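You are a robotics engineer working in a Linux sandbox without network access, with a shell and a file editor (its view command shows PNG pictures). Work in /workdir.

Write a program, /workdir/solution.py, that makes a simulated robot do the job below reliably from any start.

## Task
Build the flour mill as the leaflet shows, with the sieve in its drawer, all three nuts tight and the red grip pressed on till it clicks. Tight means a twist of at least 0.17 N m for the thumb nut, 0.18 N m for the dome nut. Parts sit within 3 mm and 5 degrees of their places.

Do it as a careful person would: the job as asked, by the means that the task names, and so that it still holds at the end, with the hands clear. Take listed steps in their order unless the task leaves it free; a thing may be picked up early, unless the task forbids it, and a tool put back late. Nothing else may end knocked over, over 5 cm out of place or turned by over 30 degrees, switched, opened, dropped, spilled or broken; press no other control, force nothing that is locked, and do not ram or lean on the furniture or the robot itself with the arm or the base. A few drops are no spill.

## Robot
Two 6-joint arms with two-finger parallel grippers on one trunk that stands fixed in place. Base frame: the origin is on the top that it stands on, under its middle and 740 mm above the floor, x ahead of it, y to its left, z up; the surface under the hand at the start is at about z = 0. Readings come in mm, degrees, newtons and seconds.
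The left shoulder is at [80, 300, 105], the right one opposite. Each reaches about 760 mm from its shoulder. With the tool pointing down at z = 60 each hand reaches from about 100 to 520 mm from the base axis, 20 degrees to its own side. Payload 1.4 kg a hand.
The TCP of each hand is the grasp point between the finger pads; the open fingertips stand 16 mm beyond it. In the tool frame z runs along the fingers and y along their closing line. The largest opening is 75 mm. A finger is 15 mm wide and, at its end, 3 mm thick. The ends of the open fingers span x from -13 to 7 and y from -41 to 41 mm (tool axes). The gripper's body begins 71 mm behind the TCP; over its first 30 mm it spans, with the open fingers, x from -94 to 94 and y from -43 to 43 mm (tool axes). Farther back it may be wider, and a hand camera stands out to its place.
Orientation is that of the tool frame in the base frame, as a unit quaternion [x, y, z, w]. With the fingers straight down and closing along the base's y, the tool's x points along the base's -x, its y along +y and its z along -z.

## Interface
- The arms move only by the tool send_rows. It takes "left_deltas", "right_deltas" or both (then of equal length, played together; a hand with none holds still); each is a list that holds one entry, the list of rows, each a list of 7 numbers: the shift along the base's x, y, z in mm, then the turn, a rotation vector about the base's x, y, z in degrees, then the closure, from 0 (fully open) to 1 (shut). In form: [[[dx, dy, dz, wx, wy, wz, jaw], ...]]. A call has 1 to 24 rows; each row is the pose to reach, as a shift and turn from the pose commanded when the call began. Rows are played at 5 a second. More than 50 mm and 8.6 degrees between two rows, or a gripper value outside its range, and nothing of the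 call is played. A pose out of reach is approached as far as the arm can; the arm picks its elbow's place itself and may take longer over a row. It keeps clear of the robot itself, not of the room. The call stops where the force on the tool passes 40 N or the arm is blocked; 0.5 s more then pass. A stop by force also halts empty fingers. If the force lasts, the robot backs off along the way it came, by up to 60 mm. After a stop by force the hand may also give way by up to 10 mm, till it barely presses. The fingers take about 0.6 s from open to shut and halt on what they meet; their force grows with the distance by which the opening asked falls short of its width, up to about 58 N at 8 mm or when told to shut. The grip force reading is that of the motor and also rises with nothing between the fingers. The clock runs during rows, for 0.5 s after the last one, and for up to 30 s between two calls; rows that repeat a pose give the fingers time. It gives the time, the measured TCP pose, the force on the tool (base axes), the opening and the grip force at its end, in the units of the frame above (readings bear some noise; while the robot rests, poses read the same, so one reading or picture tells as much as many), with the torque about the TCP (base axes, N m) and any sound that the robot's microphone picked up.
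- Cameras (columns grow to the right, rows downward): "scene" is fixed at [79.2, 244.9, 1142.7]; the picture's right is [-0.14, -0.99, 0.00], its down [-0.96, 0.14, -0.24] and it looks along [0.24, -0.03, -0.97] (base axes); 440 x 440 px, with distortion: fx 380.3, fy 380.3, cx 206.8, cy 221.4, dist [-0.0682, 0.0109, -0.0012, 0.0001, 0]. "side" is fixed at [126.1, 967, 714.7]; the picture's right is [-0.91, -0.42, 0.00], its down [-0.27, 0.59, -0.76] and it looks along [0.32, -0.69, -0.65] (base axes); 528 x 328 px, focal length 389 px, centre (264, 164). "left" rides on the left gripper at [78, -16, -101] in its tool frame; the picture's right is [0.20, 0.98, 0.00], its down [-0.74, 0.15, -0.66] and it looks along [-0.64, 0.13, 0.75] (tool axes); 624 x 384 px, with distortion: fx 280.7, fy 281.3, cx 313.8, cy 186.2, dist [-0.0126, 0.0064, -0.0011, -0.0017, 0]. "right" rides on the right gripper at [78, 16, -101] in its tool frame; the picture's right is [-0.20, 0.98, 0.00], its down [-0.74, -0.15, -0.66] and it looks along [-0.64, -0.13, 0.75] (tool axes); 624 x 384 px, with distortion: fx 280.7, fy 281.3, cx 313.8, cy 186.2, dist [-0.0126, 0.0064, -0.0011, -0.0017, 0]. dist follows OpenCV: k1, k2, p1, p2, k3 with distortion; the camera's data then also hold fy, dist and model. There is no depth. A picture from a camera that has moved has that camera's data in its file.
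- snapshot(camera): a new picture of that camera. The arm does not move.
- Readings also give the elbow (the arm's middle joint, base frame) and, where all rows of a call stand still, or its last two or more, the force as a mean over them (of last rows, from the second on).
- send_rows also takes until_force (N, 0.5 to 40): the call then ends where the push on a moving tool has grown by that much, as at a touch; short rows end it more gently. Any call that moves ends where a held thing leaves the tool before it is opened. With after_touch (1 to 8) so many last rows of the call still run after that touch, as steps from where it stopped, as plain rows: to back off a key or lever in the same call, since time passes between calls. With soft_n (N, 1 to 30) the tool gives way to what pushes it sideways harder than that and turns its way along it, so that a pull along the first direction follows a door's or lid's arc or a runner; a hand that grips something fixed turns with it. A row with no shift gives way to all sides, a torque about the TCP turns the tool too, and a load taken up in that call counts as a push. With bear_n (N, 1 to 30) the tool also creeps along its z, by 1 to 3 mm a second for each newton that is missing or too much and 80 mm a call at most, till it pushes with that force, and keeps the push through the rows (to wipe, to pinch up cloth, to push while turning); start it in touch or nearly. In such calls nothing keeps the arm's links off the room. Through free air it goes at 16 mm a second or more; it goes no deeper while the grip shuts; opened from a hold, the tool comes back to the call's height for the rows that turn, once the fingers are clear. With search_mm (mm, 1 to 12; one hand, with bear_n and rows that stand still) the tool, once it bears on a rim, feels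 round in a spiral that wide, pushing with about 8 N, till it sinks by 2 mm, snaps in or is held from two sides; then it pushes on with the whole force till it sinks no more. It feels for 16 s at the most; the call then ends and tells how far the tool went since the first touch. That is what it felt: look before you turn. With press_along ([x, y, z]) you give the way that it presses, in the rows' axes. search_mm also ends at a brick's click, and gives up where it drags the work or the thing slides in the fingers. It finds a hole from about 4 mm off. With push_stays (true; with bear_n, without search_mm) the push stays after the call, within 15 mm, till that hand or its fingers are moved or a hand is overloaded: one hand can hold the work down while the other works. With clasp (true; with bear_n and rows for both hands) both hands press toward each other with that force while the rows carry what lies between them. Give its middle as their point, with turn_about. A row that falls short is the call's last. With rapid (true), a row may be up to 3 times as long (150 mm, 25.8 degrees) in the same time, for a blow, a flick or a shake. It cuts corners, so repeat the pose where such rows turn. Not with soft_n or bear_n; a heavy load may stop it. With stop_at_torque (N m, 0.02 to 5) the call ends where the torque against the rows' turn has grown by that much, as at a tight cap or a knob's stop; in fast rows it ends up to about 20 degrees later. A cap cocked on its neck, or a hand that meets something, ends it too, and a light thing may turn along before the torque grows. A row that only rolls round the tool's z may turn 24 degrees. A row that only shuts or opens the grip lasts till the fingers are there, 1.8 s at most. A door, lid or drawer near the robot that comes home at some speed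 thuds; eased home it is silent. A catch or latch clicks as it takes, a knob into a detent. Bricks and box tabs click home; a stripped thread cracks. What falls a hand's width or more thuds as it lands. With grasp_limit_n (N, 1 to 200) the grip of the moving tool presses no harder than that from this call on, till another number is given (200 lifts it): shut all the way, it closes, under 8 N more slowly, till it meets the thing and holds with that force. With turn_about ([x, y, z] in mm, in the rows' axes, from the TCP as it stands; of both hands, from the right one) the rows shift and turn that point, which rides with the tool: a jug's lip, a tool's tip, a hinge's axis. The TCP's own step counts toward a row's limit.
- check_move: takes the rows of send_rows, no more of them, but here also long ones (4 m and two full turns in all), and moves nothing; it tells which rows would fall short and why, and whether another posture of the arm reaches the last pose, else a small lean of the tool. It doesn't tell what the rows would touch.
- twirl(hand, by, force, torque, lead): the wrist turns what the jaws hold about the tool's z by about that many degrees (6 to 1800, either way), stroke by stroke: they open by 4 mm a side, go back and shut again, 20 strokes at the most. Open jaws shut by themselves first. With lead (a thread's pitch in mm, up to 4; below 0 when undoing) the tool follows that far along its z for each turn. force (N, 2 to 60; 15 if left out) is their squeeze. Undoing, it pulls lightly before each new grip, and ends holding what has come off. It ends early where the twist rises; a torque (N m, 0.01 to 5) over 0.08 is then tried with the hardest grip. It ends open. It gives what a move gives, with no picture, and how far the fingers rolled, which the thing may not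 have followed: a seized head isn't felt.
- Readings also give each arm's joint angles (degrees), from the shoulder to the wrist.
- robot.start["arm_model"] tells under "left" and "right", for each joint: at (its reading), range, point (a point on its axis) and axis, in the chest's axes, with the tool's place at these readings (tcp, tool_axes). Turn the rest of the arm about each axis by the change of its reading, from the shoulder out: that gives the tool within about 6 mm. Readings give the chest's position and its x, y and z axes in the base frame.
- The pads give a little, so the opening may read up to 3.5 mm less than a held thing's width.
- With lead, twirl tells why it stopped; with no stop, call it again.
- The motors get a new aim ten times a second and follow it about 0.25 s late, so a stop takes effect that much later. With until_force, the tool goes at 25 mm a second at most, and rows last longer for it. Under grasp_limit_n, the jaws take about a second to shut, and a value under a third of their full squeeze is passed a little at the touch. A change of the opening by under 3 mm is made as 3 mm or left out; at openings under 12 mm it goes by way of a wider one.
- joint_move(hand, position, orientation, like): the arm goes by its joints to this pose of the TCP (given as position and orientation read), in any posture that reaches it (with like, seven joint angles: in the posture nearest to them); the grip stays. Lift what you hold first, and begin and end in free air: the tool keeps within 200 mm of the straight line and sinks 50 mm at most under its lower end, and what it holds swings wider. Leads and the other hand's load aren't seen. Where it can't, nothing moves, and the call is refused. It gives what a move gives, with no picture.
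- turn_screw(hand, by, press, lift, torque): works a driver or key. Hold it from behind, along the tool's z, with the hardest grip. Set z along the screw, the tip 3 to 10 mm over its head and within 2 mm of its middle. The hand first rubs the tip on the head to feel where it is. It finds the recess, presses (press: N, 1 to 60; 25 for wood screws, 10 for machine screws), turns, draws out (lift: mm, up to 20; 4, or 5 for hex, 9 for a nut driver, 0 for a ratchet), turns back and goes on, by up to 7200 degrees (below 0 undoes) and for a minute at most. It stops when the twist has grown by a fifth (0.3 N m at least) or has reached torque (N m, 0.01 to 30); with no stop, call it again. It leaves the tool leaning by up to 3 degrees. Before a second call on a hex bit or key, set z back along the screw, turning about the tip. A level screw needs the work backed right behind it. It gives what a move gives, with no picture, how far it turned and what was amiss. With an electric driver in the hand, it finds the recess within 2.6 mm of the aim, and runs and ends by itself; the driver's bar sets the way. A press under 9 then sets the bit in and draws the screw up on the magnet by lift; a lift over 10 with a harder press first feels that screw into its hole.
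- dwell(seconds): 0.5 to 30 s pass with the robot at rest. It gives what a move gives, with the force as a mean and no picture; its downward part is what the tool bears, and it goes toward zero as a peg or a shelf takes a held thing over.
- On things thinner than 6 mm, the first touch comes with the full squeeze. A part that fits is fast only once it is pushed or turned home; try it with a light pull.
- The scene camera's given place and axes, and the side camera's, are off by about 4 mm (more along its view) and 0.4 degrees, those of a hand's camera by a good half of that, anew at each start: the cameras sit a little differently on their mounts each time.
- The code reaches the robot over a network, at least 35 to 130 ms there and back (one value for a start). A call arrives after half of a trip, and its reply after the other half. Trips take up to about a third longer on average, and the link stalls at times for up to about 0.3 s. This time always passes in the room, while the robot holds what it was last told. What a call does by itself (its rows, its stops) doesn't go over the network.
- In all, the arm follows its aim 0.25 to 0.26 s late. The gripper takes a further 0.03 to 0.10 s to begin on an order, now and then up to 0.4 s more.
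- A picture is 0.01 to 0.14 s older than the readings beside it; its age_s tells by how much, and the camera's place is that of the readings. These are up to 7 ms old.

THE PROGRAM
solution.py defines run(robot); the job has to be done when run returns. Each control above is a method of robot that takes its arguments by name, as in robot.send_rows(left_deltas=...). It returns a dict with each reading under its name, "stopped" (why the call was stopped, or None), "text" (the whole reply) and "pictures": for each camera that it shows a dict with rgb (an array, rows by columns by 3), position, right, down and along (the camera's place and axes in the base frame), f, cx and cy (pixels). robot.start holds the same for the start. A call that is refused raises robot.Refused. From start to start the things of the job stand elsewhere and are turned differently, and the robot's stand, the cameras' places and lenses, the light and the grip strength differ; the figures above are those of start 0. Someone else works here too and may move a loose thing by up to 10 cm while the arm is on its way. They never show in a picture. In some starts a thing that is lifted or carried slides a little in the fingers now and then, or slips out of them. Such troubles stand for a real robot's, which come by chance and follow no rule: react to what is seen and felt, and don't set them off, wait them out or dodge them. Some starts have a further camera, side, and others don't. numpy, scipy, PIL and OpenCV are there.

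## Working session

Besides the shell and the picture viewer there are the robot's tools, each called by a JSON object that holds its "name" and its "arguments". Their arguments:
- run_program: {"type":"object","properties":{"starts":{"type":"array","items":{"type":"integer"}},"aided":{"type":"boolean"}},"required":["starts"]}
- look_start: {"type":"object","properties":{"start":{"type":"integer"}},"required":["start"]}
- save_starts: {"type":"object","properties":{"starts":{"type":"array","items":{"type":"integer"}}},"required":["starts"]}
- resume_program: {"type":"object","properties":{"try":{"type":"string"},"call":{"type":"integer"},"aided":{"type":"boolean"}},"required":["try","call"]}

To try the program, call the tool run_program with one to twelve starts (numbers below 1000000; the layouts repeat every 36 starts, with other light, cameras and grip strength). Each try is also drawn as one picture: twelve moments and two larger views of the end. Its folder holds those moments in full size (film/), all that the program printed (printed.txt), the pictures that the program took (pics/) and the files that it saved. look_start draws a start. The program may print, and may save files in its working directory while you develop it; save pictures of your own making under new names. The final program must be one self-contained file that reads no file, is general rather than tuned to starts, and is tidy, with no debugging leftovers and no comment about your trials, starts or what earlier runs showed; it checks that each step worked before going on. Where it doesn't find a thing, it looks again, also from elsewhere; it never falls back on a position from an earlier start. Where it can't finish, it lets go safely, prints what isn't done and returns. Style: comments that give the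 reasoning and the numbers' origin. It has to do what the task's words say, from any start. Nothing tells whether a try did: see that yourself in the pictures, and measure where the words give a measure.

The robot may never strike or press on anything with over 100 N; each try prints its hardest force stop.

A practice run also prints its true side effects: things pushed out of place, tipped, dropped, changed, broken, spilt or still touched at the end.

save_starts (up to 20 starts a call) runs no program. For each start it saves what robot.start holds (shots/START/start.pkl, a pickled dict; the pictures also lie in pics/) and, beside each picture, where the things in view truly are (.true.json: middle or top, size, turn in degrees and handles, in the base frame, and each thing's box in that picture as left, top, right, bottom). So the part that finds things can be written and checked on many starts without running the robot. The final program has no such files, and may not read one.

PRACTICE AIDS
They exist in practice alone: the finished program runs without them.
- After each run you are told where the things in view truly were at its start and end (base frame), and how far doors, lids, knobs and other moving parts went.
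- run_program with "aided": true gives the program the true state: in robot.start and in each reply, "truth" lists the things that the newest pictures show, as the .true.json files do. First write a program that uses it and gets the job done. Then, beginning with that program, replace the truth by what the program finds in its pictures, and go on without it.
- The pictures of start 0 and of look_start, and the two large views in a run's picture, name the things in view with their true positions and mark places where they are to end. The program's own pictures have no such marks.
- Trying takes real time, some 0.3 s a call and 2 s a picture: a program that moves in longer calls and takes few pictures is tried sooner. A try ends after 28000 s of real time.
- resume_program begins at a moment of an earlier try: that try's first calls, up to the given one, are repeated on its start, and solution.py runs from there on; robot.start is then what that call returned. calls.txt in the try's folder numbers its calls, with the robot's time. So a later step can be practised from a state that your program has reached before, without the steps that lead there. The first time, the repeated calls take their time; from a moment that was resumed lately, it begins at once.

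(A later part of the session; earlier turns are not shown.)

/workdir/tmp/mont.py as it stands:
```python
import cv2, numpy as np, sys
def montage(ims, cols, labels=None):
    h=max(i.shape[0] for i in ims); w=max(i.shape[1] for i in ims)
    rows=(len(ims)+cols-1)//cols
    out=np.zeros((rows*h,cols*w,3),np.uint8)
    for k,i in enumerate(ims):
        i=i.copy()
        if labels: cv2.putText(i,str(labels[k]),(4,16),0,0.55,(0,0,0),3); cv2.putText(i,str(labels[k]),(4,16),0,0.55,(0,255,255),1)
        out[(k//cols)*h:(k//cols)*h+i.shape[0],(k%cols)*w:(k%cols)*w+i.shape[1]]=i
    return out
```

```bash
cd /workdir; python3 dev/short.py runs/056_start123/log.txt | awk '/=== 18 /,/=== 19 /' | cut -c1-170 | grep -E " L |\*|^[0-9]+ r|torque" | head -100; tail -1 runs/056_start123/log.txt
```

```text
 * steady 75 -151
697 r1 d 0,0,0 got 0.1,-0.6,-0.6 z265 w23.8 F-1,-1,-1  
698 r13 d 51,-77,6.8 r44/43 got 52,-76,4.7 z270 w23.8 F1,2,1  
699 L crank n27 e.63 s3 d2.1 | dome nut n51 e.65 s7 d3.1
700 r6 d 0.4,-0.3,-42 got -0.5,-0.8,-38 z232 w23.8 F0,0,0 until_force:14 
701 L crank WIDE n328 e.71 f.70 s5 d1.8 | spacer n57 e.52 f.78 s1 d0.4
702 r3 d 1.9,1.7,-12 r6/6 got 1.4,0.7,-15 z218 w23.8 F-1,-1,0 until_force:14 
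703 L crank n300 e.76 f.75 s4 d1.0 | bush n49 e.85 f.75 s1 d0.6
704 r2 d -0.3,0.9,-8.5 got 0.6,1.3,-6.6 z211 w23.8 F4,1,1  
705 r2 d -1.6,-0.5,-1.4 got -1.1,-0.2,-2.6 z209 w23.8 F0,0,0  
706 r2 d -0.3,-0.3,1.2 got 0.4,-0.4,0.1 z209 w23.8 F0,0,0  
707 r2 d -0.5,0.1,0.8 got -0.5,0.4,0.1 z209 w23.8 F1,0,-1  
708 r2 d -0.2,-0.2,0.7 got -0.1,-0.1,-0.3 z209 w23.8 F1,0,0  
709 r2 d -0.1,-0.1,0.9 got -0.1,0,0 z209 w23.8 F1,1,-1  
710 r1 d 0,0,0 got 0.2,-0.3,0.1 z209 w7.0c F0,0,0  
711 r4 d 0,0,-6 got 0.4,0.3,-0.5 z208 w7.0c F0,1,1  
 * stroke 45 -32 -152
715 L bridge n79 e.77 f.46 s4 d2.1 | crank WIDE n277 e.70 f.58 s2 d0.9 | dome nut n111 e.62 s2 d1.2
717 L bridge n196 e.70 f.55 s1 d0.5 | crank n304 e.76 f.65 s9 d0.5 | dome nut n105 e.60 s0 d0.6
 * left 10.12
 * left 9.7
 * left 9.29
722 L bridge n198 e.71 f.60 s1 d0.7 | crank n294 e.78 f.68 s3 d0.3 | dome nut n105 e.58 s0 d0.2
 * left 8.84
 * left 8.43
 * left 8.01
727 L bridge n202 e.69 f.60 s2 d0.8 | crank n287 e.77 f.62 s3 d0.5 | dome nut n105 e.56 s0 d0.1
 * left 7.71
 * left 7.29
 * left 6.88
732 L bridge n208 e.70 f.58 s4 d0.9 | crank n277 e.76 f.65 s4 d0.4 | dome nut n105 e.68 s0 d0.3
 * left 6.59
 * left 6.17
 * left 5.76
737 L bridge n220 e.71 f.65 s1 d0.8 | crank n267 e.80 f.68 s2 d0.4 | dome nut n105 e.74 s0 d0.2
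 * left 5.34
 * left 4.92
 * left 4.5
742 L bridge n218 e.66 f.49 s1 d0.8 | crank WIDE n240 e.78 f.74 s6 d1.9 | dome nut WIDE n103 e.68 s8 d1.9
 * left 4.8
 * left 4.38
749 l7 d 14,11,-0.4 r120/4 got 1.5,2.4,0.5 z216 w24.6c F-1,1,3 rapid:True,stop_at_torque:0.11 STOP2 stopped in row 2 (left hand): the torque grew by the amount asked; the
 * twist 4 True
757 l2 d 0.1,3.3,2.3 r20/19 got 0.2,2.7,2.7 z220 w24.6c F0,2,0 rapid:True,stop_at_torque:0.24 
 * check 19 False
765 l2 d 0.1,3.2,2.3 r20/4 got 1.6,0.9,0.8 z218 w24.6c F-1,1,-1 rapid:True,stop_at_torque:0.24 STOP2 stopped in row 2 (left hand): the torque grew by the amount asked; th
 * check 4 True
768 r3 d 0.5,-1.2,6.4 r3/1 got 0.6,-0.1,1 z213 w6.7c F0,-1,-1  
769 r1 d 0,0,0 got 0,-0.4,1.2 z214 w18.8 F1,1,-1  
770 r4 d 0.7,-0.9,37 r2/1 got 1.7,-0.9,37 z252 w18.8 F-3,0,-2  
771 L crank n267 e.52 f.68 s5 d1.2 | dome nut n69 e.74 s4 d1.3
 * crank True [-3.4 4.6 0.1] [0.5 -0.4 180] [0 0.6 192.1]
773 r24 d -212,-545,-11 r85/85 got -210,-544,-9.7 z242 w18.8 F0,0,0  
774 r1 d 0,0,0 got 0.1,0,0 z242 w18.8 F0,0,0  
 * TROUBLE the crank is not clamped level
 * steady 75 -148
778 r1 d 0,0,0 got -0.4,0.2,-0.1 z242 w23.8 F0,1,-1  
779 r24 d 205,543,38 r84/83 got 205,542,39 z281 w23.8 F1,0,0  
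780 r1 d 0,0,0 got 0,-0.1,0 z281 w23.8 F1,0,1  
782 r2 d -0.1,0.1,-10 got 0.3,0,-10 z271 w23.8 F2,0,1  
783 L crank n35 e.68 s1 d1.0 | dome nut n45 e.48 s4 d1.4
784 r5 d -0.8,-0.8,-31 got -2,-0.5,-29 z242 w23.8 F0,0,0 until_force:14 
785 L crank n339 e.54 f.70 s12 d1.6 | spacer n29 e.62 f.78 s18 d2.0
786 r3 d -0.6,0.2,-13 got -0.8,-0.3,-11 z231 w23.8 F0,0,1 until_force:14 
787 L crank n294 e.67 f.67 s11 d0.6 | spacer n89 e.57 f.74 s2 d0.2
788 r3 d 0,2.2,-18 r3/3 got 0.2,2.2,-19 z212 w23.8 F-1,0,1  
789 r2 d -0.9,0,1.6 got -0.3,0.4,0.2 z212 w23.8 F0,1,0  
790 r2 d -0.6,-0.4,1.3 got -0.7,-0.4,0 z212 w23.8 F1,0,-1  
791 r2 d 0.1,0,1 got 0,-0.1,-0.1 z212 w23.8 F0,-1,0  
792 r2 d 0.1,0.1,1 got -0.1,-0.1,0.2 z212 w23.8 F1,0,-1  
793 r2 d 0.2,0.2,0.9 got 0,0,0 z212 w23.8 F0,0,-1  
794 r1 d 0,0,0 got 0.6,-0.7,0.4 z213 w7.0c F-1,-1,0  
795 r3 d 0,0,-6 got 0.3,0.1,-1 z212 w6.7c F0,0,2  
 * stroke 45 -32 -157
799 L bridge n96 e.77 f.51 s0 d0.8 | crank WIDE n233 e.79 f.59 s3 d2.0 | dome nut n110 e.51 s2 d1.4
801 L bridge n226 e.67 f.62 s6 d1.5 | crank n277 e.76 f.73 s11 d1.5 | dome nut WIDE n102 e.64 s2 d1.0
 * left 4.07
803 l8 d 14,10,0.4 r125/37 got 1.8,6.2,4.4 z218 w24.9c F1,0,1 rapid:True,stop_at_torque:0.11 STOP3 stopped in row 3 (left hand): the torque grew by the amount asked; the 
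 * twist 37 True
811 l2 d 0.2,3.4,2.5 r21/20 got 0.5,3.1,2.8 z217 w24.4c F1,-1,1 rapid:True,stop_at_torque:0.24 
 * check 20 False
819 l2 d 0.2,3.4,2.6 r21/3 got 1.2,0.9,1 z215 w24.4c F-1,4,0 rapid:True,stop_at_torque:0.24 STOP2 stopped in row 2 (left hand): the torque grew by the amount asked; the c
 * check 3 True
822 r3 d 2.9,-3.7,9.7 r4/2 got 1,-0.8,2.3 z216 w6.7c F0,2,-2  
823 r1 d 0,0,0 got 1.5,-0.6,4.9 z221 w18.8 F0,1,0  
824 r4 d 2.7,-1.8,42 r3/2 got 2.8,-2.1,38 z259 w18.8 F-1,0,-1  
825 L crank n213 e.57 f.64 s4 d1.7 | dome nut n58 e.64 s3 d1.1
 * crank True [1.3 3.9 -0] [-0 0.6 179.3] [-0.7 1.1 191.7]
827 r24 d -208,-539,-18 r83/83 got -207,-540,-16 z243 w18.8 F1,1,-1  
828 r1 d 0,0,0 got 0.1,0,0 z243 w18.8 F0,1,-1  
END drawer rel(-1,-1,12) y0 t0; sieve rel(-0,-9,36) y0 t0; shaft rel(1,0,65) y-70 t1; cone rel(0,-1,87) y167 t1; ring rel(0,0,74) y-131 t0; hopper rel(-1,-0,94) y-136 t0; pillar rel(56,-0,74) y108 t0; pillar rel(-57,0,74) y67 t0; bridge rel(0,-1,146) y180 t0; bush rel(1,0,147) y-165 t1; spacer rel(2,0,167) y-67 t4; crank rel(3,-0,170) y0 t4; thumb nut rel(56,-0,156) y53 t0; thumb nut rel(-56,-1,156) y-81 t0; dome nut rel(2,0,190) y102 t1 t=1509 cpu 182 real 1395
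```

```bash
cd /workdir; grep -h "\* crank True\|\* crank False\|\* crank None" runs/05[0146]_start*/log.txt | cut -c1-90; echo; for f in runs/05[146]_start*/log.txt; do awk '/=== 17 /,/=== 18 /' $f | grep -E "sank to|seated" | head -2 | tr '\n' ' ' | tr -s ' ' | cut -c1-120;  awk '/=== 18 /,/=== 19 /' $f | grep -E "\* left" | awk '{printf "%s ",$3}' | awk '{print " | n",NF,"first",$1,"last",$NF}'; done | head -70
```

```text
  * crank True [ 3.2  0.6 -0. ] [ -0.9  -1.6 177.7] [ -0.2  -1.  189.6]
  * crank True [-3.1  0.6  0. ] [  1.    1.2 178.5] [  0.4   1.2 189.9]
  * crank True [-1.6  1.8  0. ] [ -0.6  -0.3 178. ] [  0.2   1.  189.3]
  * crank True [ 0.6  0.9 -0. ] [  0.9   0.8 178. ] [  1.    1.1 188.7]
  * crank True [ 7.  -1.3  0.1] [  2.4  -0.6 176.8] [  2.7  -1.  190. ]
  * crank True [-2.2  0.9  0. ] [  0.1   1.8 177.6] [ -0.4  -0.2 189.3]
  * crank True [ 3.3  0.5 -0. ] [ -1.7  -0.3 178.2] [  0.4  -0.5 189.9]
  * crank True [-2.8  0.9  0. ] [ -1.1  -0.3 178.9] [  0.    0.1 189.5]
  * crank True [-1.1  0.9  0. ] [ -1.    0.6 177.2] [  1.2   1.6 189. ]
  * crank True [ 2.3  0.2 -0. ] [ -0.4  -0.6 177.9] [  1.3   0.6 190. ]
  * crank True [-0.3  1.2  0. ] [ -0.9   0.3 177.9] [ -0.6  -0.2 189.5]
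  * crank True [-0.9  0.8  0. ] [ -1.1   0.6 178.4] [  0.1   0.1 189.1]
  * crank False [ 2.6 -0.5  0. ] [ -0.5  -0.4 177.9] [  0.3  -0.6 189.3]
  * crank True [ 1.6  0.2 -0. ] [  2.2   0.4 177.1] [  2.8  -0.6 190.2]
  * crank True [-2.7  0.7  0. ] [ -1.    1.5 178.3] [  0.1   0.3 189.3]
  * crank True [-0.6  0.9  0. ] [  0.1   0.5 178.2] [  0.    0.1 189.4]
  * crank True [ 3.6  0.6 -0. ] [ -1.6   0.  177.9] [  2.3  -1.5 190.1]
  * crank True [ 3.4  0.7 -0. ] [ -1.7  -0.7 177.9] [  0.2   0.5 189.8]
  * crank True [-0.8  1.3  0. ] [ -0.5   0.7 177. ] [  1.2   2.  189.7]
  * crank True [ 2.2  0.7 -0. ] [ -1.4  -0.4 177.9] [ -0.9  -0.6 189.3]
  * crank True [ 2.3  0.6 -0. ] [ -0.3   0.2 178.2] [  0.3   0.9 190.2]
  * crank True [ 0.4  0.6 -0. ] [ -1.4  -0.2 178. ] [  2.6   1.4 191.3]
  * crank True [ 4.2  0.6 -0. ] [ -1.3  -1.1 177.7] [  0.6  -0.  189.7]
  * crank True [ 1.5  0.7 -0. ] [  2.2  -1.7 176.9] [  1.4  -0.5 189.9]
  * crank True [ 3.5  1.4 -0. ] [ -0.3   2.8 178.3] [  0.9   2.1 189.9]
  * crank True [ 1.2  0.7 -0. ] [ -1.8  -0.4 177.8] [  0.8   0.  189.9]
  * crank True [-3.4  4.6  0.1] [  0.5  -0.4 180. ] [  0.    0.6 192.1]
  * crank True [ 1.3  3.9 -0. ] [ -0.    0.6 179.3] [ -0.7   1.1 191.7]

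 * sank to [-1.1 1.2 -3.8 0.1 -0.6 -0.1] * seated True [ 1. -1.3 1.4 1. 1.1 -0. ] 
 | n 21 first 9.27 last 2.23
 * sank to [-1.1 0.4 -3.1 0.3 -0.5 -0.1] * seated True [ 0.9 -0.7 1.6 0.5 -0.4 0. ] 
 | n 21 first 9.5 last 2.11
 * sank to [-0.1 0.4 -3.9 0.4 -0.6 0.3] * seated True [ 1. -0.9 1.4 0.2 0.5 0. ] 
 | n 20 first 9.21 last 1.69
 * sank to [-0.7 1.4 -3.4 0.3 -0.6 0.5] * seated True [ 0.7 -1.9 1. 0.6 -0.4 -0. ] 
 | n 26 first 8.99 last 1.34
 * sank to [-0.2 0.3 -3.3 0.1 -0.5 0.3] * seated True [ 0.7 -1.3 0.7 0.5 0.1 -0. ] 
 | n 19 first 9.12 last 2.48
 * sank to [-1.4 -0.4 -3.2 -0. -0.2 -0.1] * seated True [ 0.7 -0. 1.7 0.1 0.4 -0. ] 
 | n 24 first 9.27 last 1.81
 * sank to [-1.8 1.2 -3.8 0.2 -0.5 -0.1] * seated True [ 0.9 -1.6 1.5 -0.1 0.3 -0. ] 
 | n 20 first 9.08 last 1.59
 * sank to [-0.9 0.5 -3.2 0.4 -0.5 0. ] * seated True [ 1. -1.4 1.5 0.6 0.5 -0. ] 
 | n 22 first 8.87 last 1.75
 * sank to [-0.6 1.8 -3.2 -0.2 -0.1 0.3] * seated True [ 0.8 -1.5 0.4 0.8 0.9 -0. ] 
 | n 20 first 9.09 last 2.68
 * sank to [-0.6 -0. -3.7 -0.2 -0.7 0. ] * seated True [ 0.8 -1.2 1.6 -0.1 0.2 -0. ] 
 | n 22 first 9.41 last 1.9
 * sank to [ 0.7 -0.4 -1.1 0.6 -0.7 -0.2] * seated True [ 0.9 -0.5 2. 0.3 -0.1 -0. ] 
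 | n 21 first 9.47 last 2.04
 * sank to [-0.6 0.2 -2.7 0.3 -0.2 -0.1] * seated True [ 0.7 -1.4 1. -0.1 -0.4 0. ] 
 | n 20 first 9.42 last 2.14
 * sank to [-0.4 1.1 -3.5 0.4 0. 0. ] * seated True [ 0.9 -0.6 1.6 0.3 -0.4 0. ] 
 | n 24 first 9.58 last 2.15
 * sank to [-0.9 0.6 -3. -0.1 -0.6 0.2] * seated True [ 0.9 -2.6 1. -0.6 -0.4 -0. ] 
 | n 21 first 8.9 last 2.24
 * sank to [-0.8 1.3 -3.6 0.1 -0.4 0.2] * seated True [-0. -2.2 0.8 0.5 -0.4 -0. ] 
 | n 25 first 8.74 last 1.78
 * sank to [-0.5 -0.3 -2.9 0.5 -0.2 -0.1] * seated True [ 0.8 -1. 1.5 0.3 0.1 -0. ] 
 | n 25 first 9.14 last 2.48
 * sank to [-0.6 0.4 -3.9 0.3 -0.4 0. ] * seated True [ 0.8 -2.7 0.6 0.2 -0. -0. ] 
 | n 22 first 9.63 last 3.64
 * sank to [ 0. 0.7 -2.7 0.1 0.2 -0.3] * seated True [ 0.8 -0.8 1.8 0.1 -0.5 0. ] 
 | n 22 first 9.16 last 2.1
 * sank to [-1.4 0.1 -3.9 -0.1 0.3 -0.1] * seated True [ 0.8 -1.6 1.1 0. -0.7 0. ] 
 | n 21 first 8.98 last 2.23
 * sank to [-0.2 0.7 -2.7 0.2 0. -0.1] * seated True [ 1. -2.2 1.6 1.2 -0.7 -0. ] 
 | n 22 first 9.35 last 2.07
 * sank to [ 0.2 -0.6 -2.9 -0.4 -0.5 0.4] * seated True [ 0.5 1. 1.2 -0.2 4.4 -0. ] 
 * sank to [-1.8 -0.3 -2.7 0.2 -0.8 0.2] * seated True [ 0.9 -1.6 1.6 0.2 0.8 0. ] 
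 | n 21 first 9.43 last 2.2
 * sank to [-0.4 1.1 -3.6 0.1 -0. 0.2] * seated True [ 0.5 -1.1 1.1 0.6 -0.7 -0. ] 
 | n 18 first 10.12 last 4.07
```

```bash
cd /workdir; python3 dev/short.py runs/056_start119/log.txt | awk '/^986 /,/=== 18 /' | cut -c1-150 | grep -E " L |\*" | head -40; sed -n '/^def fit(/,/^def /p' src/p40_vision.py; grep -n "class Found" -A22 src/p40_vision.py; ls dev
```

```text
986 L dome nut n115 e.46 s1 d2.1
 * way dome nut 0.2 left 35 [(0.1)]
989 L dome nut n106 e.53 s0 d0.7
991 L dome nut n121 e.56 s1 d1.4
993 L dome nut n122 e.61 s1 d0.9
996 L dome nut n94 e.54 s1 d0.4
998 L dome nut WIDE n79 e.47 s2 d3.4
1000 L dome nut n76 e.58 s1 d3.7
1002 L case n36 e.73 s0 d0.5 | bridge n138 e.69 f.77 s2 d0.5 | crank WIDE n208 e.50 f.48 s7 d0.9 | shaft n29 e.47 s4 d0.5 | dome nut n78 e.48 s3 d1.1
1005 L case n36 e.68 s2 d0.6 | bridge n172 e.72 f.71 s2 d0.6 | crank n155 e.50 f.46 s1 d0.2 | dome nut WIDE n77 e.53 s1 d1.6
 * aligned [-0.1 -0.4 1.7 -0.2 0.2 0.1]
 * sank to [1.2 -0.1 -3.8 -0.3 -0.5 0.2]
1009 L case n36 e.72 s1 d0.6 | bridge n211 e.65 f.71 s1 d1.0 | crank WIDE n90 e.61 f.62 s2 d2.4 | dome nut n79 e.58 s2 d2.6
 * end [-0.8 -0.6 0.4 -0.2 -0.3 0.1]
1013 L case n36 e.72 s1 d0.4 | bridge n179 e.69 f.73 s1 d0.7 | crank n74 e.65 f.48 s5 d1.3 | dome nut WIDE n118 e.59 s6 d3.2
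 * seated True [0.4 1.2 1 -1.1 4.1 0]
 * TROUBLE the dome nut is not down
1020 L crank BAD n175 e.24 f.40 s6 d1.3 | dome nut WIDE n105 e.63 s8 d2.7
1022 L bridge n118 e.67 f.75 s2 d1.1 | dome nut n120 e.62 s1 d0.2
1024 L bridge n183 e.69 f.69 s2 d1.2 | dome nut WIDE n120 e.57 s8 d3.3
1027 L dome nut n86 e.63 s3 d1.0
1029 L case n38 e.71 s1 d1.0 | bridge n206 e.66 f.66 s1 d0.6 | crank n80 e.53 f.63 s3 d1.4 | dome nut n85 e.65 s1 d1.0
 * end [0.5 0.4 0.5 -0.1 2.6 0.1]
1033 L case n38 e.71 s0 d0.4 | bridge n176 e.66 f.70 s1 d0.6 | crank n57 e.71 f.51 s5 d1.3 | dome nut n125 e.56 s4 d2.5
 * seated True [1 0.9 1.9 0.1 0 -0]
def fit(picture, eye, solids, T, others, cov, random):
    """Measure solids that should be at pose T, give or take a nudge of covariance cov.
    Returns None if they can't be in view."""
    sight = Sight(picture, eye, solids, T, others)
    if len(sight.points) < 12:
        return None
    nudge = sight.search(cov, random)
    if nudge.any():
        sight = Sight(picture, eye, solids, nudged(T, nudge), others)
        if len(sight.points) < 12:
            return None
    first = nudge
    slopes = (sight.slopes(sight.points) * sight.normals[..., None]).sum(1)
    for reach in (3.0, 2.5, 2.0, 2.0):
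        offset, clear = picture.nearest_edges(sight.pixels(sight.points, nudge - first), sight.normals, reach)
        # Edges are found to 0.4 pixels, but neighbours err together, so each counts as for 0.7.
        weights = clear / (1 + np.square(offset / (0.3 * reach))) / 0.7 ** 2
        weight = slopes.T @ (slopes * weights[:, None])
        pull = slopes.T @ (weights * offset) + weight @ nudge
        nudge = cov @ np.linalg.solve(np.eye(6) + weight @ cov, pull)
    fill = sight.scores(lambda p: sight.pixels(p, nudge - first)[None], 1.0)[1][0]
    share = sum(face[3] for face in sight.paint())
    edge = np.average(clear * np.exp(-0.5 * np.square(offset / 0.8)), weights=sight.contrasts())
    # However many edge points there are, the model's own errors leave a quarter of a pixel. And as its
    # size may be 0.3 mm off, the size of its image tells the distance only roughly.
    middle = sight.points.mean(0)
    centre, far = adjoint(pose(middle)), np.r_[middle - sight.eye, 0, 0, 0]
    far *= 0.3 / norm(sight.points - middle, axis=1).mean()
    floor = centre @ (np.diag(np.square([0.25 * sight.pixel] * 3 + [0.1] * 3)) + np.outer(far, far)) @ centre.T
    if solids[0].colour == "paper":  # a folded card has no exact shape
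        floor *= 25
    damping = np.linalg.inv(np.eye(6) + weight @ floor)
    fill = fill / share if share > 0.3 else None
    surprise = nudge @ np.linalg.solve(cov + floor, nudge)
    # In the hand's shadow a pale part takes on the table's colour, so many clear edges count alone.
    sure = edge > (0.4 if solids[0].colour in ("cream", "white") else 0.57) and len(sight.points) > 70
    least = 0.32 if solids[0].colour == "mirror" else 0.42  # a mirror's outline is faint in places
    good = bool(surprise < 36 and (sure or edge > least and (fill is None or fill > 0.12)))
    return Fit(nudge, damping @ weight, damping @ pull, edge, fill, len(sight.points), surprise,
               edge + 0.3 * (fill or 0), good)
__pycache__
all36.sh
ba0.py
ba1.py
brief.sh
build.py
cal.py
ck.py
col0.py
dbg.py
det.py
draw.py
drop.py
dups.py
ed.py
err.py
err2.py
err3.py
fake.py
final.py
fing.py
fv.py
gather.py
go.py
h.py
hard.py
k.py
kin0.py
last.sh
lg.sh
lint.py
mill.py
mo.py
null.py
p10_old.py
picks.py
prof.py
prop.py
shape.py
short.py
sum.sh
t1.py
t2.py
upto.py
wv.py
x1.py
x_self.py
x_self2.py
x_self3.py
x_self4.py
```

```bash
cd /workdir; export PYTHONPATH=$PYTHONPATH:/workdir/tmp:/workdir/dev:/workdir/src OMP_NUM_THREADS=1; cat dev/fv.py; python3 dev/short.py runs/056_start109/log.txt | awk '/=== 20 /,/=== 21 /' | cut -c1-170 | grep -E " L |\*" | head -50; python3 dev/short.py runs/056_start109/log.txt | awk '/=== 1 /,/=== 2 /' | cut -c1-190 | head -14
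```

```text
"""fv.py run n:kind ... -> refit offline, crop views with per-point scores in tmp/m.png"""
from h import *
sys.path.insert(0,'/workdir/tmp')
from mont import montage
def rundir(r): return sorted(glob.glob('/workdir/runs/*'))[-1] if r=='-' else sorted(glob.glob(f'/workdir/runs/{r}*'))[0]
def records(d):
    L=[]
    with open(d+'/fits.pkl','rb') as f:
        while True:
            try: L.append(pickle.load(f))
            except EOFError: return L
def picture(d,r):
    f=glob.glob(f"{d}/raw/{r['n']:04d}_*.png")[0]; F,c,dist=r['lens']
    p=Picture(dict(rgb=cv2.imread(f)[:,:,::-1],right=(1,0,0),down=(0,1,0),along=(0,0,1),position=(0,0,0),f=F[0],fy=F[1],cx=c[0],cy=c[1],dist=dist)); p.table=r['table']; p.flip='scene' not in f and 'side' not in f; return p
def others(r): return [(SHAPES[k],T) for k,T in r['others']]+[([s for s in hand_solids(round(w,1)) if s.reach],T) for w,T in r['hands']]
def refit(d,r,p=None,extra=0):
    p=p or picture(d,r); return p,fit(p,r['eye'],SHAPES[r['kind']],r['T'],others(r),r['cov']+extra,np.random.default_rng(0))
def view(p,r,F,size=500):
    s=Sight(p,r['eye'],SHAPES[r['kind']],nudged(r['T'],F.nudge),others(r)); u=s.pixels(s.points)
    off,clear=p.nearest_edges(u,s.normals,2.0); sc=clear*np.exp(-.5*(off/.8)**2)
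    c=(u.min(0)+u.max(0))/2; z=min(8,size/(np.ptp(u,axis=0).max()+16)); sg=-1 if p.flip else 1
    M=np.array([[sg*z,0,size/2-sg*z*c[0]],[0,sg*z,size/2-sg*z*c[1]]]); im=cv2.warpAffine(p.rgb[:,:,::-1].copy(),M,(size,size),flags=cv2.INTER_CUBIC)
    for q,k in zip(u@M[:,:2].T+M[:,2],sc): cv2.circle(im,tuple(np.round(q).astype(int)),1,(0,255,0) if k>.5 else (0,255,255) if k>.25 else (255,0,255),-1)
    return im
if __name__=='__main__':
    d=rundir(sys.argv[1]); L=records(d); ims=[];names=[]
    for a in sys.argv[2:]:
        n,k=a.split(':'); r=next(r for r in L if r['n']==int(n) and r['kind'].startswith(k)); p,F=refit(d,r)
        print(a,'e%.2f'%F.edge,F.fill,F.count,F.nudge,'sig',np.sqrt(np.diag(r['cov'])),F.good); ims.append(view(p,r,F)); names.append(a+' %.2f'%F.edge)
    cv2.imwrite('/workdir/tmp/m.png',montage(ims,min(3,len(ims)),names))
 * way grip 2.1 right 35 [(0.1)]
921 L grip n119 e.80 f.68 s2 d1.5
923 L grip n140 e.84 f.68 s1 d0.5
925 L grip n147 e.81 f.67 s1 d0.6
932 L grip n134 e.83 f.60 s1 d0.6
934 L grip n134 e.86 f.63 s0 d0.3
937 L case n62 e.72 f.82 s2 d1.7 | crank BAD n216 e.32 f.52 s6 d1.2 | bridge n156 e.61 f.33 s1 d0.5 | grip n134 e.88 f.68 s1 d0.1
938 L case n53 e.74 f.81 s1 d0.6 | crank BAD n211 e.33 f.49 s5 d1.3 | bridge n155 e.62 f.36 s1 d0.5 | grip n134 e.88 f.68 s0 d0.1
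 * TROUBLE the crank is not where it was
940 L case n67 e.75 f.76 s0 d0.8 | crank BAD n215 e.35 f.57 s6 d1.3 | bridge n157 e.64 f.40 s0 d0.3 | grip n134 e.88 f.68 s0 d0.0
941 L case n64 e.77 f.78 s1 d1.5 | crank BAD n210 e.37 f.47 s8 d1.7 | bridge n155 e.63 f.37 s2 d0.9 | grip n133 e.88 f.69 s0 d0.0
944 L case n89 e.72 f.83 s0 d0.5 | crank BAD n218 e.31 f.50 s5 d1.1 | bridge n163 e.69 f.45 s2 d0.5 | grip n132 e.89 f.69 s0 d0.0
 * aligned [-0.2 0.2 3.1 -0.3 -0.5 0.2]
 * sank to [-0.1 -0.4 -9.4 -0.2 -0.4 0.2]
950 L case n193 e.71 f.75 s2 d0.3 | crank n211 e.54 f.62 s4 d1.2 | bridge n180 e.64 f.68 s2 d0.5 | grip n133 e.88 f.66 s0 d0.0
 * end [16.4 13.1 -4.6 -0.7 -0.6 -13.6]
 * TROUBLE the grip does not go on
 * spot grip right [230 20] 60 0.1 lean 0
954 L case n570 e.62 f.67 s3 d1.0 | grip n133 e.85 f.71 s0 d0.4
961 L case n646 e.62 f.70 s3 d1.4 | grip n138 e.81 f.78 s1 d1.5
 * way grip 0.2 left 35 [(0.1)]
966 L case n478 e.66 f.66 s2 d1.0 | drawer n24 e.66 f.76 s1 d0.5 | grip n130 e.81 f.72 s1 d0.3
968 L case n427 e.67 f.78 s3 d1.3 | grip n140 e.83 f.66 s3 d0.6
970 L case n352 e.64 f.75 s1 d0.9 | grip n147 e.84 f.42 s0 d0.2
973 L grip n131 e.88 f.40 s1 d0.4
975 L grip n131 e.83 f.44 s0 d0.2
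977 L bridge n172 e.75 f.74 s2 d1.3 | crank WIDE n229 e.73 f.76 s3 d1.8 | rack BAD n68 e.69 f.11 s2 d1.0 | grip n131 e.80 f.55 s0 d0.2
980 L case n57 e.73 f.79 s1 d0.2 | bridge n200 e.75 f.77 s2 d1.1 | crank n217 e.75 f.67 s1 d0.3 | grip n129 e.84 f.55 s0 d0.1
 * aligned [0.2 -0.1 1.6 -0.3 0.6 -0.2]
 * sank to [3.5 -0 0.9 -0.2 -2 -0.3]
 * felt [-1.6 0.8 -10.9 -0.2 0.8 -0.5]
989 L case n77 e.67 f.80 s4 d1.8 | bridge n213 e.75 f.71 s5 d1.5 | crank WIDE n185 e.74 f.71 s1 d1.0 | grip n127 e.83 f.51 s0 d0.4
 * end [-3.3 0.8 1.5 -1 1.1 -3.2]
 * heard snap
996 L case n71 e.75 f.77 s1 d0.6 | bridge n206 e.74 f.75 s2 d1.0 | crank WIDE n172 e.77 f.72 s0 d0.4 | grip n146 e.75 f.56 s6 d4.1
 * seated True [-0.1 0.1 0.2 -0.8 0.5 0]
=== 1 the sieve
 * way sieve 9.7 left 35 [(5.1)]
22 l1 d 0,0,0 got -0.3,0.7,0.3 z238 w18.4 F0,-1,-1  
23 l24 d 474,-198,-169 r43/42 got 468,-197,-179 z59 w18.4 F4,1,2  STOP24 stopped in row 24 (left hand): the arm was blocked; the commanded pose is now the measured one
 * TROUBLE the left arm was stopped on its way: stopped in row 24 (left hand): the arm was blocked; the commanded pose is now the measured one
 in fit_sieve fit_part bring fetch pick take_hold reach_for travel go | truth:
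24 l2 d 0,0,0 got 1.3,0,-0.5 z59 w18.4 F4,1,1  ['head pan, tilt: [5.3, 59.2]', 'stops so far: 1']
25 l1 d 0,0,0 r0/2 got 4.8,1.2,10 z69 w30.6 F3,1,1  ['head pan, tilt: [5.3, 59.2]', 'stops so far: 1']
26 l6 d -40,8,53 r2/2 got -41,5.2,50 z119 w30.6 F2,0,1  ['head pan, tilt: [5.3, 59.2]', 'stops so far: 1']
 * way sieve 18.5 left 35 [(4.5)]
 * spot sieve left [270 80] 90 19.4 lean 0
27 l1 d 0,0,0 got 0,0.9,-3.2 z116 w18.4 F-5,-1,-2  ['head pan, tilt: [5.3, 59.2]', 'stops so far: 1']
28 l8 d 44,-8.6,-35 r5/4 got 40,-6.8,-37 z79 w18.4 F-2,-1,0  ['head pan, tilt: [5.3, 59.2]', 'stops so far: 1']
29 L sieve n226 e.72 f.17 s7 d6.1
```

```bash
cd /workdir; awk '/=== 10 /,/=== 11 /' runs/056_start116/log.txt | grep -v "look" | cut -c1-400 | sed -E 's/ M \[[^]]*\]//; s/t=[0-9.]+ r[0-9.]+ //' | tr -s ' ' | cut -c1-290 | head -62
```

```text
=== 10 the thumb nut
 * way thumb nut inf left None [np.float64(0.5)]
 * TROUBLE the thumb nut seems to lie where neither hand gets at it
 in fit_part bring fetch relay | truth: thumb nut at [114.0, -215.0, 6.0] y-21.0 t0; thumb nut at [437.0, -184.0, 6.0] y-81.0 t0
383 l 2 d [ 0.1 -1.4 1.3 -0.3 -0.1 -0.1] j0.51 got [ 0.3 -0.5 -1. ] [-0.1 -0.1 -0. ] z 237.9 w 37.1 0.1 F [-3.7 0.7 -3.5] 
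384 l 1 d [0. 0. 0. 0. 0. 0.] j0.35 got [-0.1 -0.1 -0.1] [ 0. -0. -0.1] z 237.8 w 49.0 0.0 F [ 1.9 -0.6 1.2] 
385 l 3 d [ 0.2 -0.3 25.8 -0.1 -0.1 -0.1] j0.35 got [-0.8 -0.1 27.4] [-0.2 -0.3 0.2] z 265.2 w 49.0 0.1 F [-2.7 2.3 -2.4] 
387 l 24 d [-249.9 518.5 -26.8 42.1 11.4 46.7] j0.35 got [-247.7 518.6 -26.8] [42. 11.6 46.5] z 238.4 w 49.0 0.1 F [0. 0.2 0.4] 
388 r 18 d [ 99.3 420. -8.5 11.8 -1.6 61.2] j0.85 got [ 97.9 419.9 -7. ] [11.7 -1.4 60.8] z 230.1 w 11.6 0.0 F [0.3 0.3 0. ] 
390 r 17 d [-173.2 100. 0. 13.2 22.9 -76.9] j0.85 got [-170.9 101.1 -1.5] [ 13.2 22.8 -76.8] z 228.6 w 11.6 0.1 F [ 1.2 -0.1 0. ] 
 * took thumb nut 2.17 0
393 r 22 d [ 73.9 -520. 8.5 -29.2 -3.8 18.7] j0.85 got [ 74. -520.5 8. ] [-28.8 -3.8 18.5] z 236.6 w 11.6 0.1 F [ 0.8 0.1 -0.5] 
394 l 24 d [ 200.5 -585.1 24.8 -35.4 -21.4 -50.1] j0.35 got [ 196.1 -583.8 25.7] [-34.9 -21.1 -50.1] z 264.1 w 49.0 0.1 F [0.2 0.4 0.4] 
395 l 17 d [-243.2 -147.3 -179.3 -5.6 14.3 -20.7] j0.35 got [-241.5 -147.9 -182.2] [ -5.8 14.6 -20.7] z 81.9 w 49.0 0.0 F [ 0.7 -0.9 0.7] 
 * took thumb nut 2.38 0
 * found thumb nut [ 110.4 -212.2 0. ] moved 0 lean 0
 * way thumb nut inf left None [np.float64(0.3)]
 * spot thumb nut right [190. -20.] 75 9.2 lean 0
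397 l 24 d [304.2 535.8 177.5 32.1 -18.5 47.3] j0.35 got [306.4 533.4 180.2] [ 31.9 -18.8 47.1] z 262.1 w 49.0 0.0 F [-2.9 0.6 -4.6] 
398 l 17 d [-261.5 196.7 -23. 6.8 20. 25.2] j0.35 got [-261.5 198.7 -24.5] [ 6.8 20.1 25.5] z 237.6 w 49.0 0.1 F [0.6 0.1 0.9] 
399 r 1 d [0. 0. 0. 0. 0. 0.] j0.47 got [-0.3 -0.1 0. ] [ 0. -0. -0.1] z 237.0 w 39.6 0.0 F [1. 0.2 0.6] 
400 r 22 d [ -52.9 365. -162.3 11.8 16.7 -29.1] j0.47 got [ -54.9 365.4 -160.7] [ 11.9 16.8 -29.1] z 76.3 w 39.6 0.0 F [0.3 0.5 0.7] 
402 r 5 d [ -1.2 -1. -38.4 -0.2 0.1 0. ] j0.47 {'until_force': 14} got [ 0.6 -0.4 -2. ] [-0. 0. -0.1] z 74.3 w 39.6 0.0 F [0.4 0.3 0.3] ["right hand out of reach, approached as far as the arm can: row 1 (row 1: the arm would meet the robot's body; short by 7.0 mm and 0.0 degrees)"] 
 * TROUBLE the fingers met something over the thumb nut
 in fit_part bring fetch relay pick take_hold reach_for | truth: 
403 r 2 d [0. 0. 0. 0. 0. 0.] j0.47 got [0. 0. 0.] [0. 0. 0.] z 74.3 w 39.6 0.2 F [0.3 0.2 0.6] 
404 r 1 d [0. 0. 0. 0. 0. 0.] j0.31 got [ 0.2 0.3 -1. ] [ 0.2 -0.1 0.3] z 73.3 w 51.7 0.0 F [ 0.1 -0. 0.3] 
405 r 4 d [ 0.6 -0. 44. 0.2 -0.1 0.3] j0.31 got [ 0.4 -0.9 41.9] [-0.4 0.4 0.3] z 115.2 w 51.7 0.1 F [ 0.5 -0.2 -1. ] 
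 * way thumb nut inf left None [np.float64(0.1)]
 * spot thumb nut right [230. 20.] -210 11.7 lean 0
406 r 1 d [0. 0. 0. 0. 0. 0.] j0.47 got [0. 0.1 0.7] [ 0.3 -0.3 -0. ] z 115.9 w 39.6 0.0 F [0.7 0.3 0.3] 
407 r 10 d [ 1.5 -3.2 -49.1 -7. 24. 1. ] j0.47 got [ 3.3 -4. -47. ] [-7.4 23.6 1.4] z 68.9 w 39.6 0.0 F [-0.4 0.1 -1.1] 
409 r 5 d [ -0.6 0.8 -37.8 -0.2 0.3 -0.1] j0.47 {'until_force': 14} got [ 0. 0. -0.1] [0. 0. 0.] z 68.8 w 39.6 0.1 F [-0.4 0.1 0.5] ["right hand out of reach, approached as far as the arm can: row 1 (row 1: the arm would meet the robot's body; short by 11.0 mm and 0.0 degrees)"] 
 * TROUBLE the fingers met something over the thumb nut
 in fit_part bring fetch relay pick take_hold reach_for | truth: 
410 r 2 d [0. 0. 0. 0. 0. 0.] j0.47 got [0. 0. 0.] [0. 0. 0.] z 68.8 w 39.6 0.0 F [-0.7 0.1 0.1] 
411 r 1 d [0. 0. 0. 0. 0. 0.] j0.31 got [ 0.2 0.6 -0.8] [ 0.3 -0. -0.3] z 68.0 w 51.7 0.1 F [0.5 1.3 0.3] 
412 r 3 d [ 0.5 0.5 26.3 0.3 -0. -0.3] j0.31 got [-1.5 -0.9 25. ] [-0.1 0.4 -0.1] z 93.0 w 51.7 0.1 F [ 0. 0.2 -0.4] 
 * way thumb nut inf left None [np.float64(0.1)]
 * spot thumb nut right [230. 20.] -210 11.8 lean 0
413 r 1 d [0. 0. 0. 0. 0. 0.] j0.47 got [0.2 0.4 1.3] [ 0.2 -0.2 -0.1] z 94.3 w 39.6 0.0 F [-0.2 0.3 -0.5] 
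414 r 10 d [ -9.1 6.6 -26.3 -0.2 -0.2 29.4] j0.47 got [ -9.8 7.6 -23.6] [ 0. 0.3 28.9] z 70.7 w 39.6 0.1 F [-0.9 -0.9 0.6] 
416 r 5 d [ -0.8 0.4 -37.9 -0.1 0. 0. ] j0.47 {'until_force': 14} got [-0.1 0.7 -1. ] [ 0.1 -0.1 -0. ] z 69.7 w 39.6 0.0 F [1.7 0.8 0.1] ["right hand out of reach, approached as far as the arm can: row 1 (row 1: the arm would meet the robot's body; short by 8.0 mm and 0.0 degrees)"] 
 * TROUBLE the fingers met something over the thumb nut
 in fit_part bring fetch relay pick take_hold reach_for | truth: 
417 r 2 d [0. 0. 0. 0. 0. 0.] j0.47 got [ 0.2 -0.2 0. ] [0. 0. 0.] z 69.7 w 39.6 0.1 F [-0.1 -0.5 0. ] 
418 r 1 d [0. 0. 0. 0. 0. 0.] j0.31 got [-0.1 0.3 -0.2] [ 0.1 -0.1 0.1] z 69.5 w 51.7 0.0 F [0.8 0.2 0. ] 
419 r 2 d [ 0.3 0. 13.3 0.1 -0.1 0.1] j0.31 got [ 0.6 -1.2 11.1] [-0.1 -0. 0. ] z 80.6 w 51.7 0.1 F [-0.3 -0.2 -0.8] 
 * way thumb nut inf left None [np.float64(0.1)]
 * spot thumb nut right [190. -20.] 75 17.7 lean 0
420 r 1 d [0. 0. 0. 0. 0. 0.] j0.47 got [ 0.5 -0.3 0.2] [ 0. -0.1 -0. ] z 80.8 w 39.6 0.0 F [-0.4 -0. -0.4] 
421 r 12 d [ 6.1 -3.6 -32.5 11.8 -21.5 -29.7] j0.47 got [ 1.8 -4. -11.4] [ 4.5 -9.4 -11.5] z 69.4 w 39.6 0.1 F [0.9 1.9 0.4] ["right hand out of reach, approached as far as the arm can: row 5 (row 5: the arm would meet the robot's body; short by 8.0 mm and 9.0 degrees)"] 
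 * TROUBLE the right arm was stopped on its way: right hand out of reach, approached as far as the arm can
 in fit_part bring fetch relay pick take_hold reach_for travel go | truth: 
422 r 2 d [0. 0. 0. 0. 0. 0.] j0.47 got [0. 0. 0.] [0. 0. 0.] z 69.4 w 39.6 0.0 F [0.3 0.8 0. ] 
423 r 1 d [0. 0. 0. 0. 0. 0.] j0.31 got [-0.3 0.3 0.1] [ 0. -0.4 -0.3] z 69.5 w 51.7 0.0 F [ 0.5 0.9 -0.1] 
424 r 3 d [ 0. 0.1 27.2 0. -0.4 -0.3] j0.31 got [-1. -0.2 25.6] [-0.1 -0.3 -0.3] z 95.1 w 51.7 0.1 F [-0.2 0. -0.1] 
 * way thumb nut inf left None [np.float64(0.1)]
 * spot thumb nut right [230. 20.] -210 20.3 lean 0
425 r 1 d [0. 0. 0. 0. 0. 0.] j0.47 got [0. 0.3 0.1] [0.3 0.1 0. ] z 95.2 w 39.6 0.1 F [-0.4 -0.1 -0.5] 
426 r 15 d [ 5.7 -1. -52. -2.4 11.1 -17.5] j0.47 got [ 10.6 3.4 -40.5] [ 1.3 9.4 -18.1] z 54.7 w 39.6 0.1 F [ 0.7 -0.3 0.8] ["right hand out of reach, approached as far as the arm can: row 12 (row 12: the arm would meet the robot's body; short by 6.0 mm and 2.0 degrees)"] 
 * TROUBLE the right arm was stopped on its way: right hand out of reach, approached as far as the arm can
```

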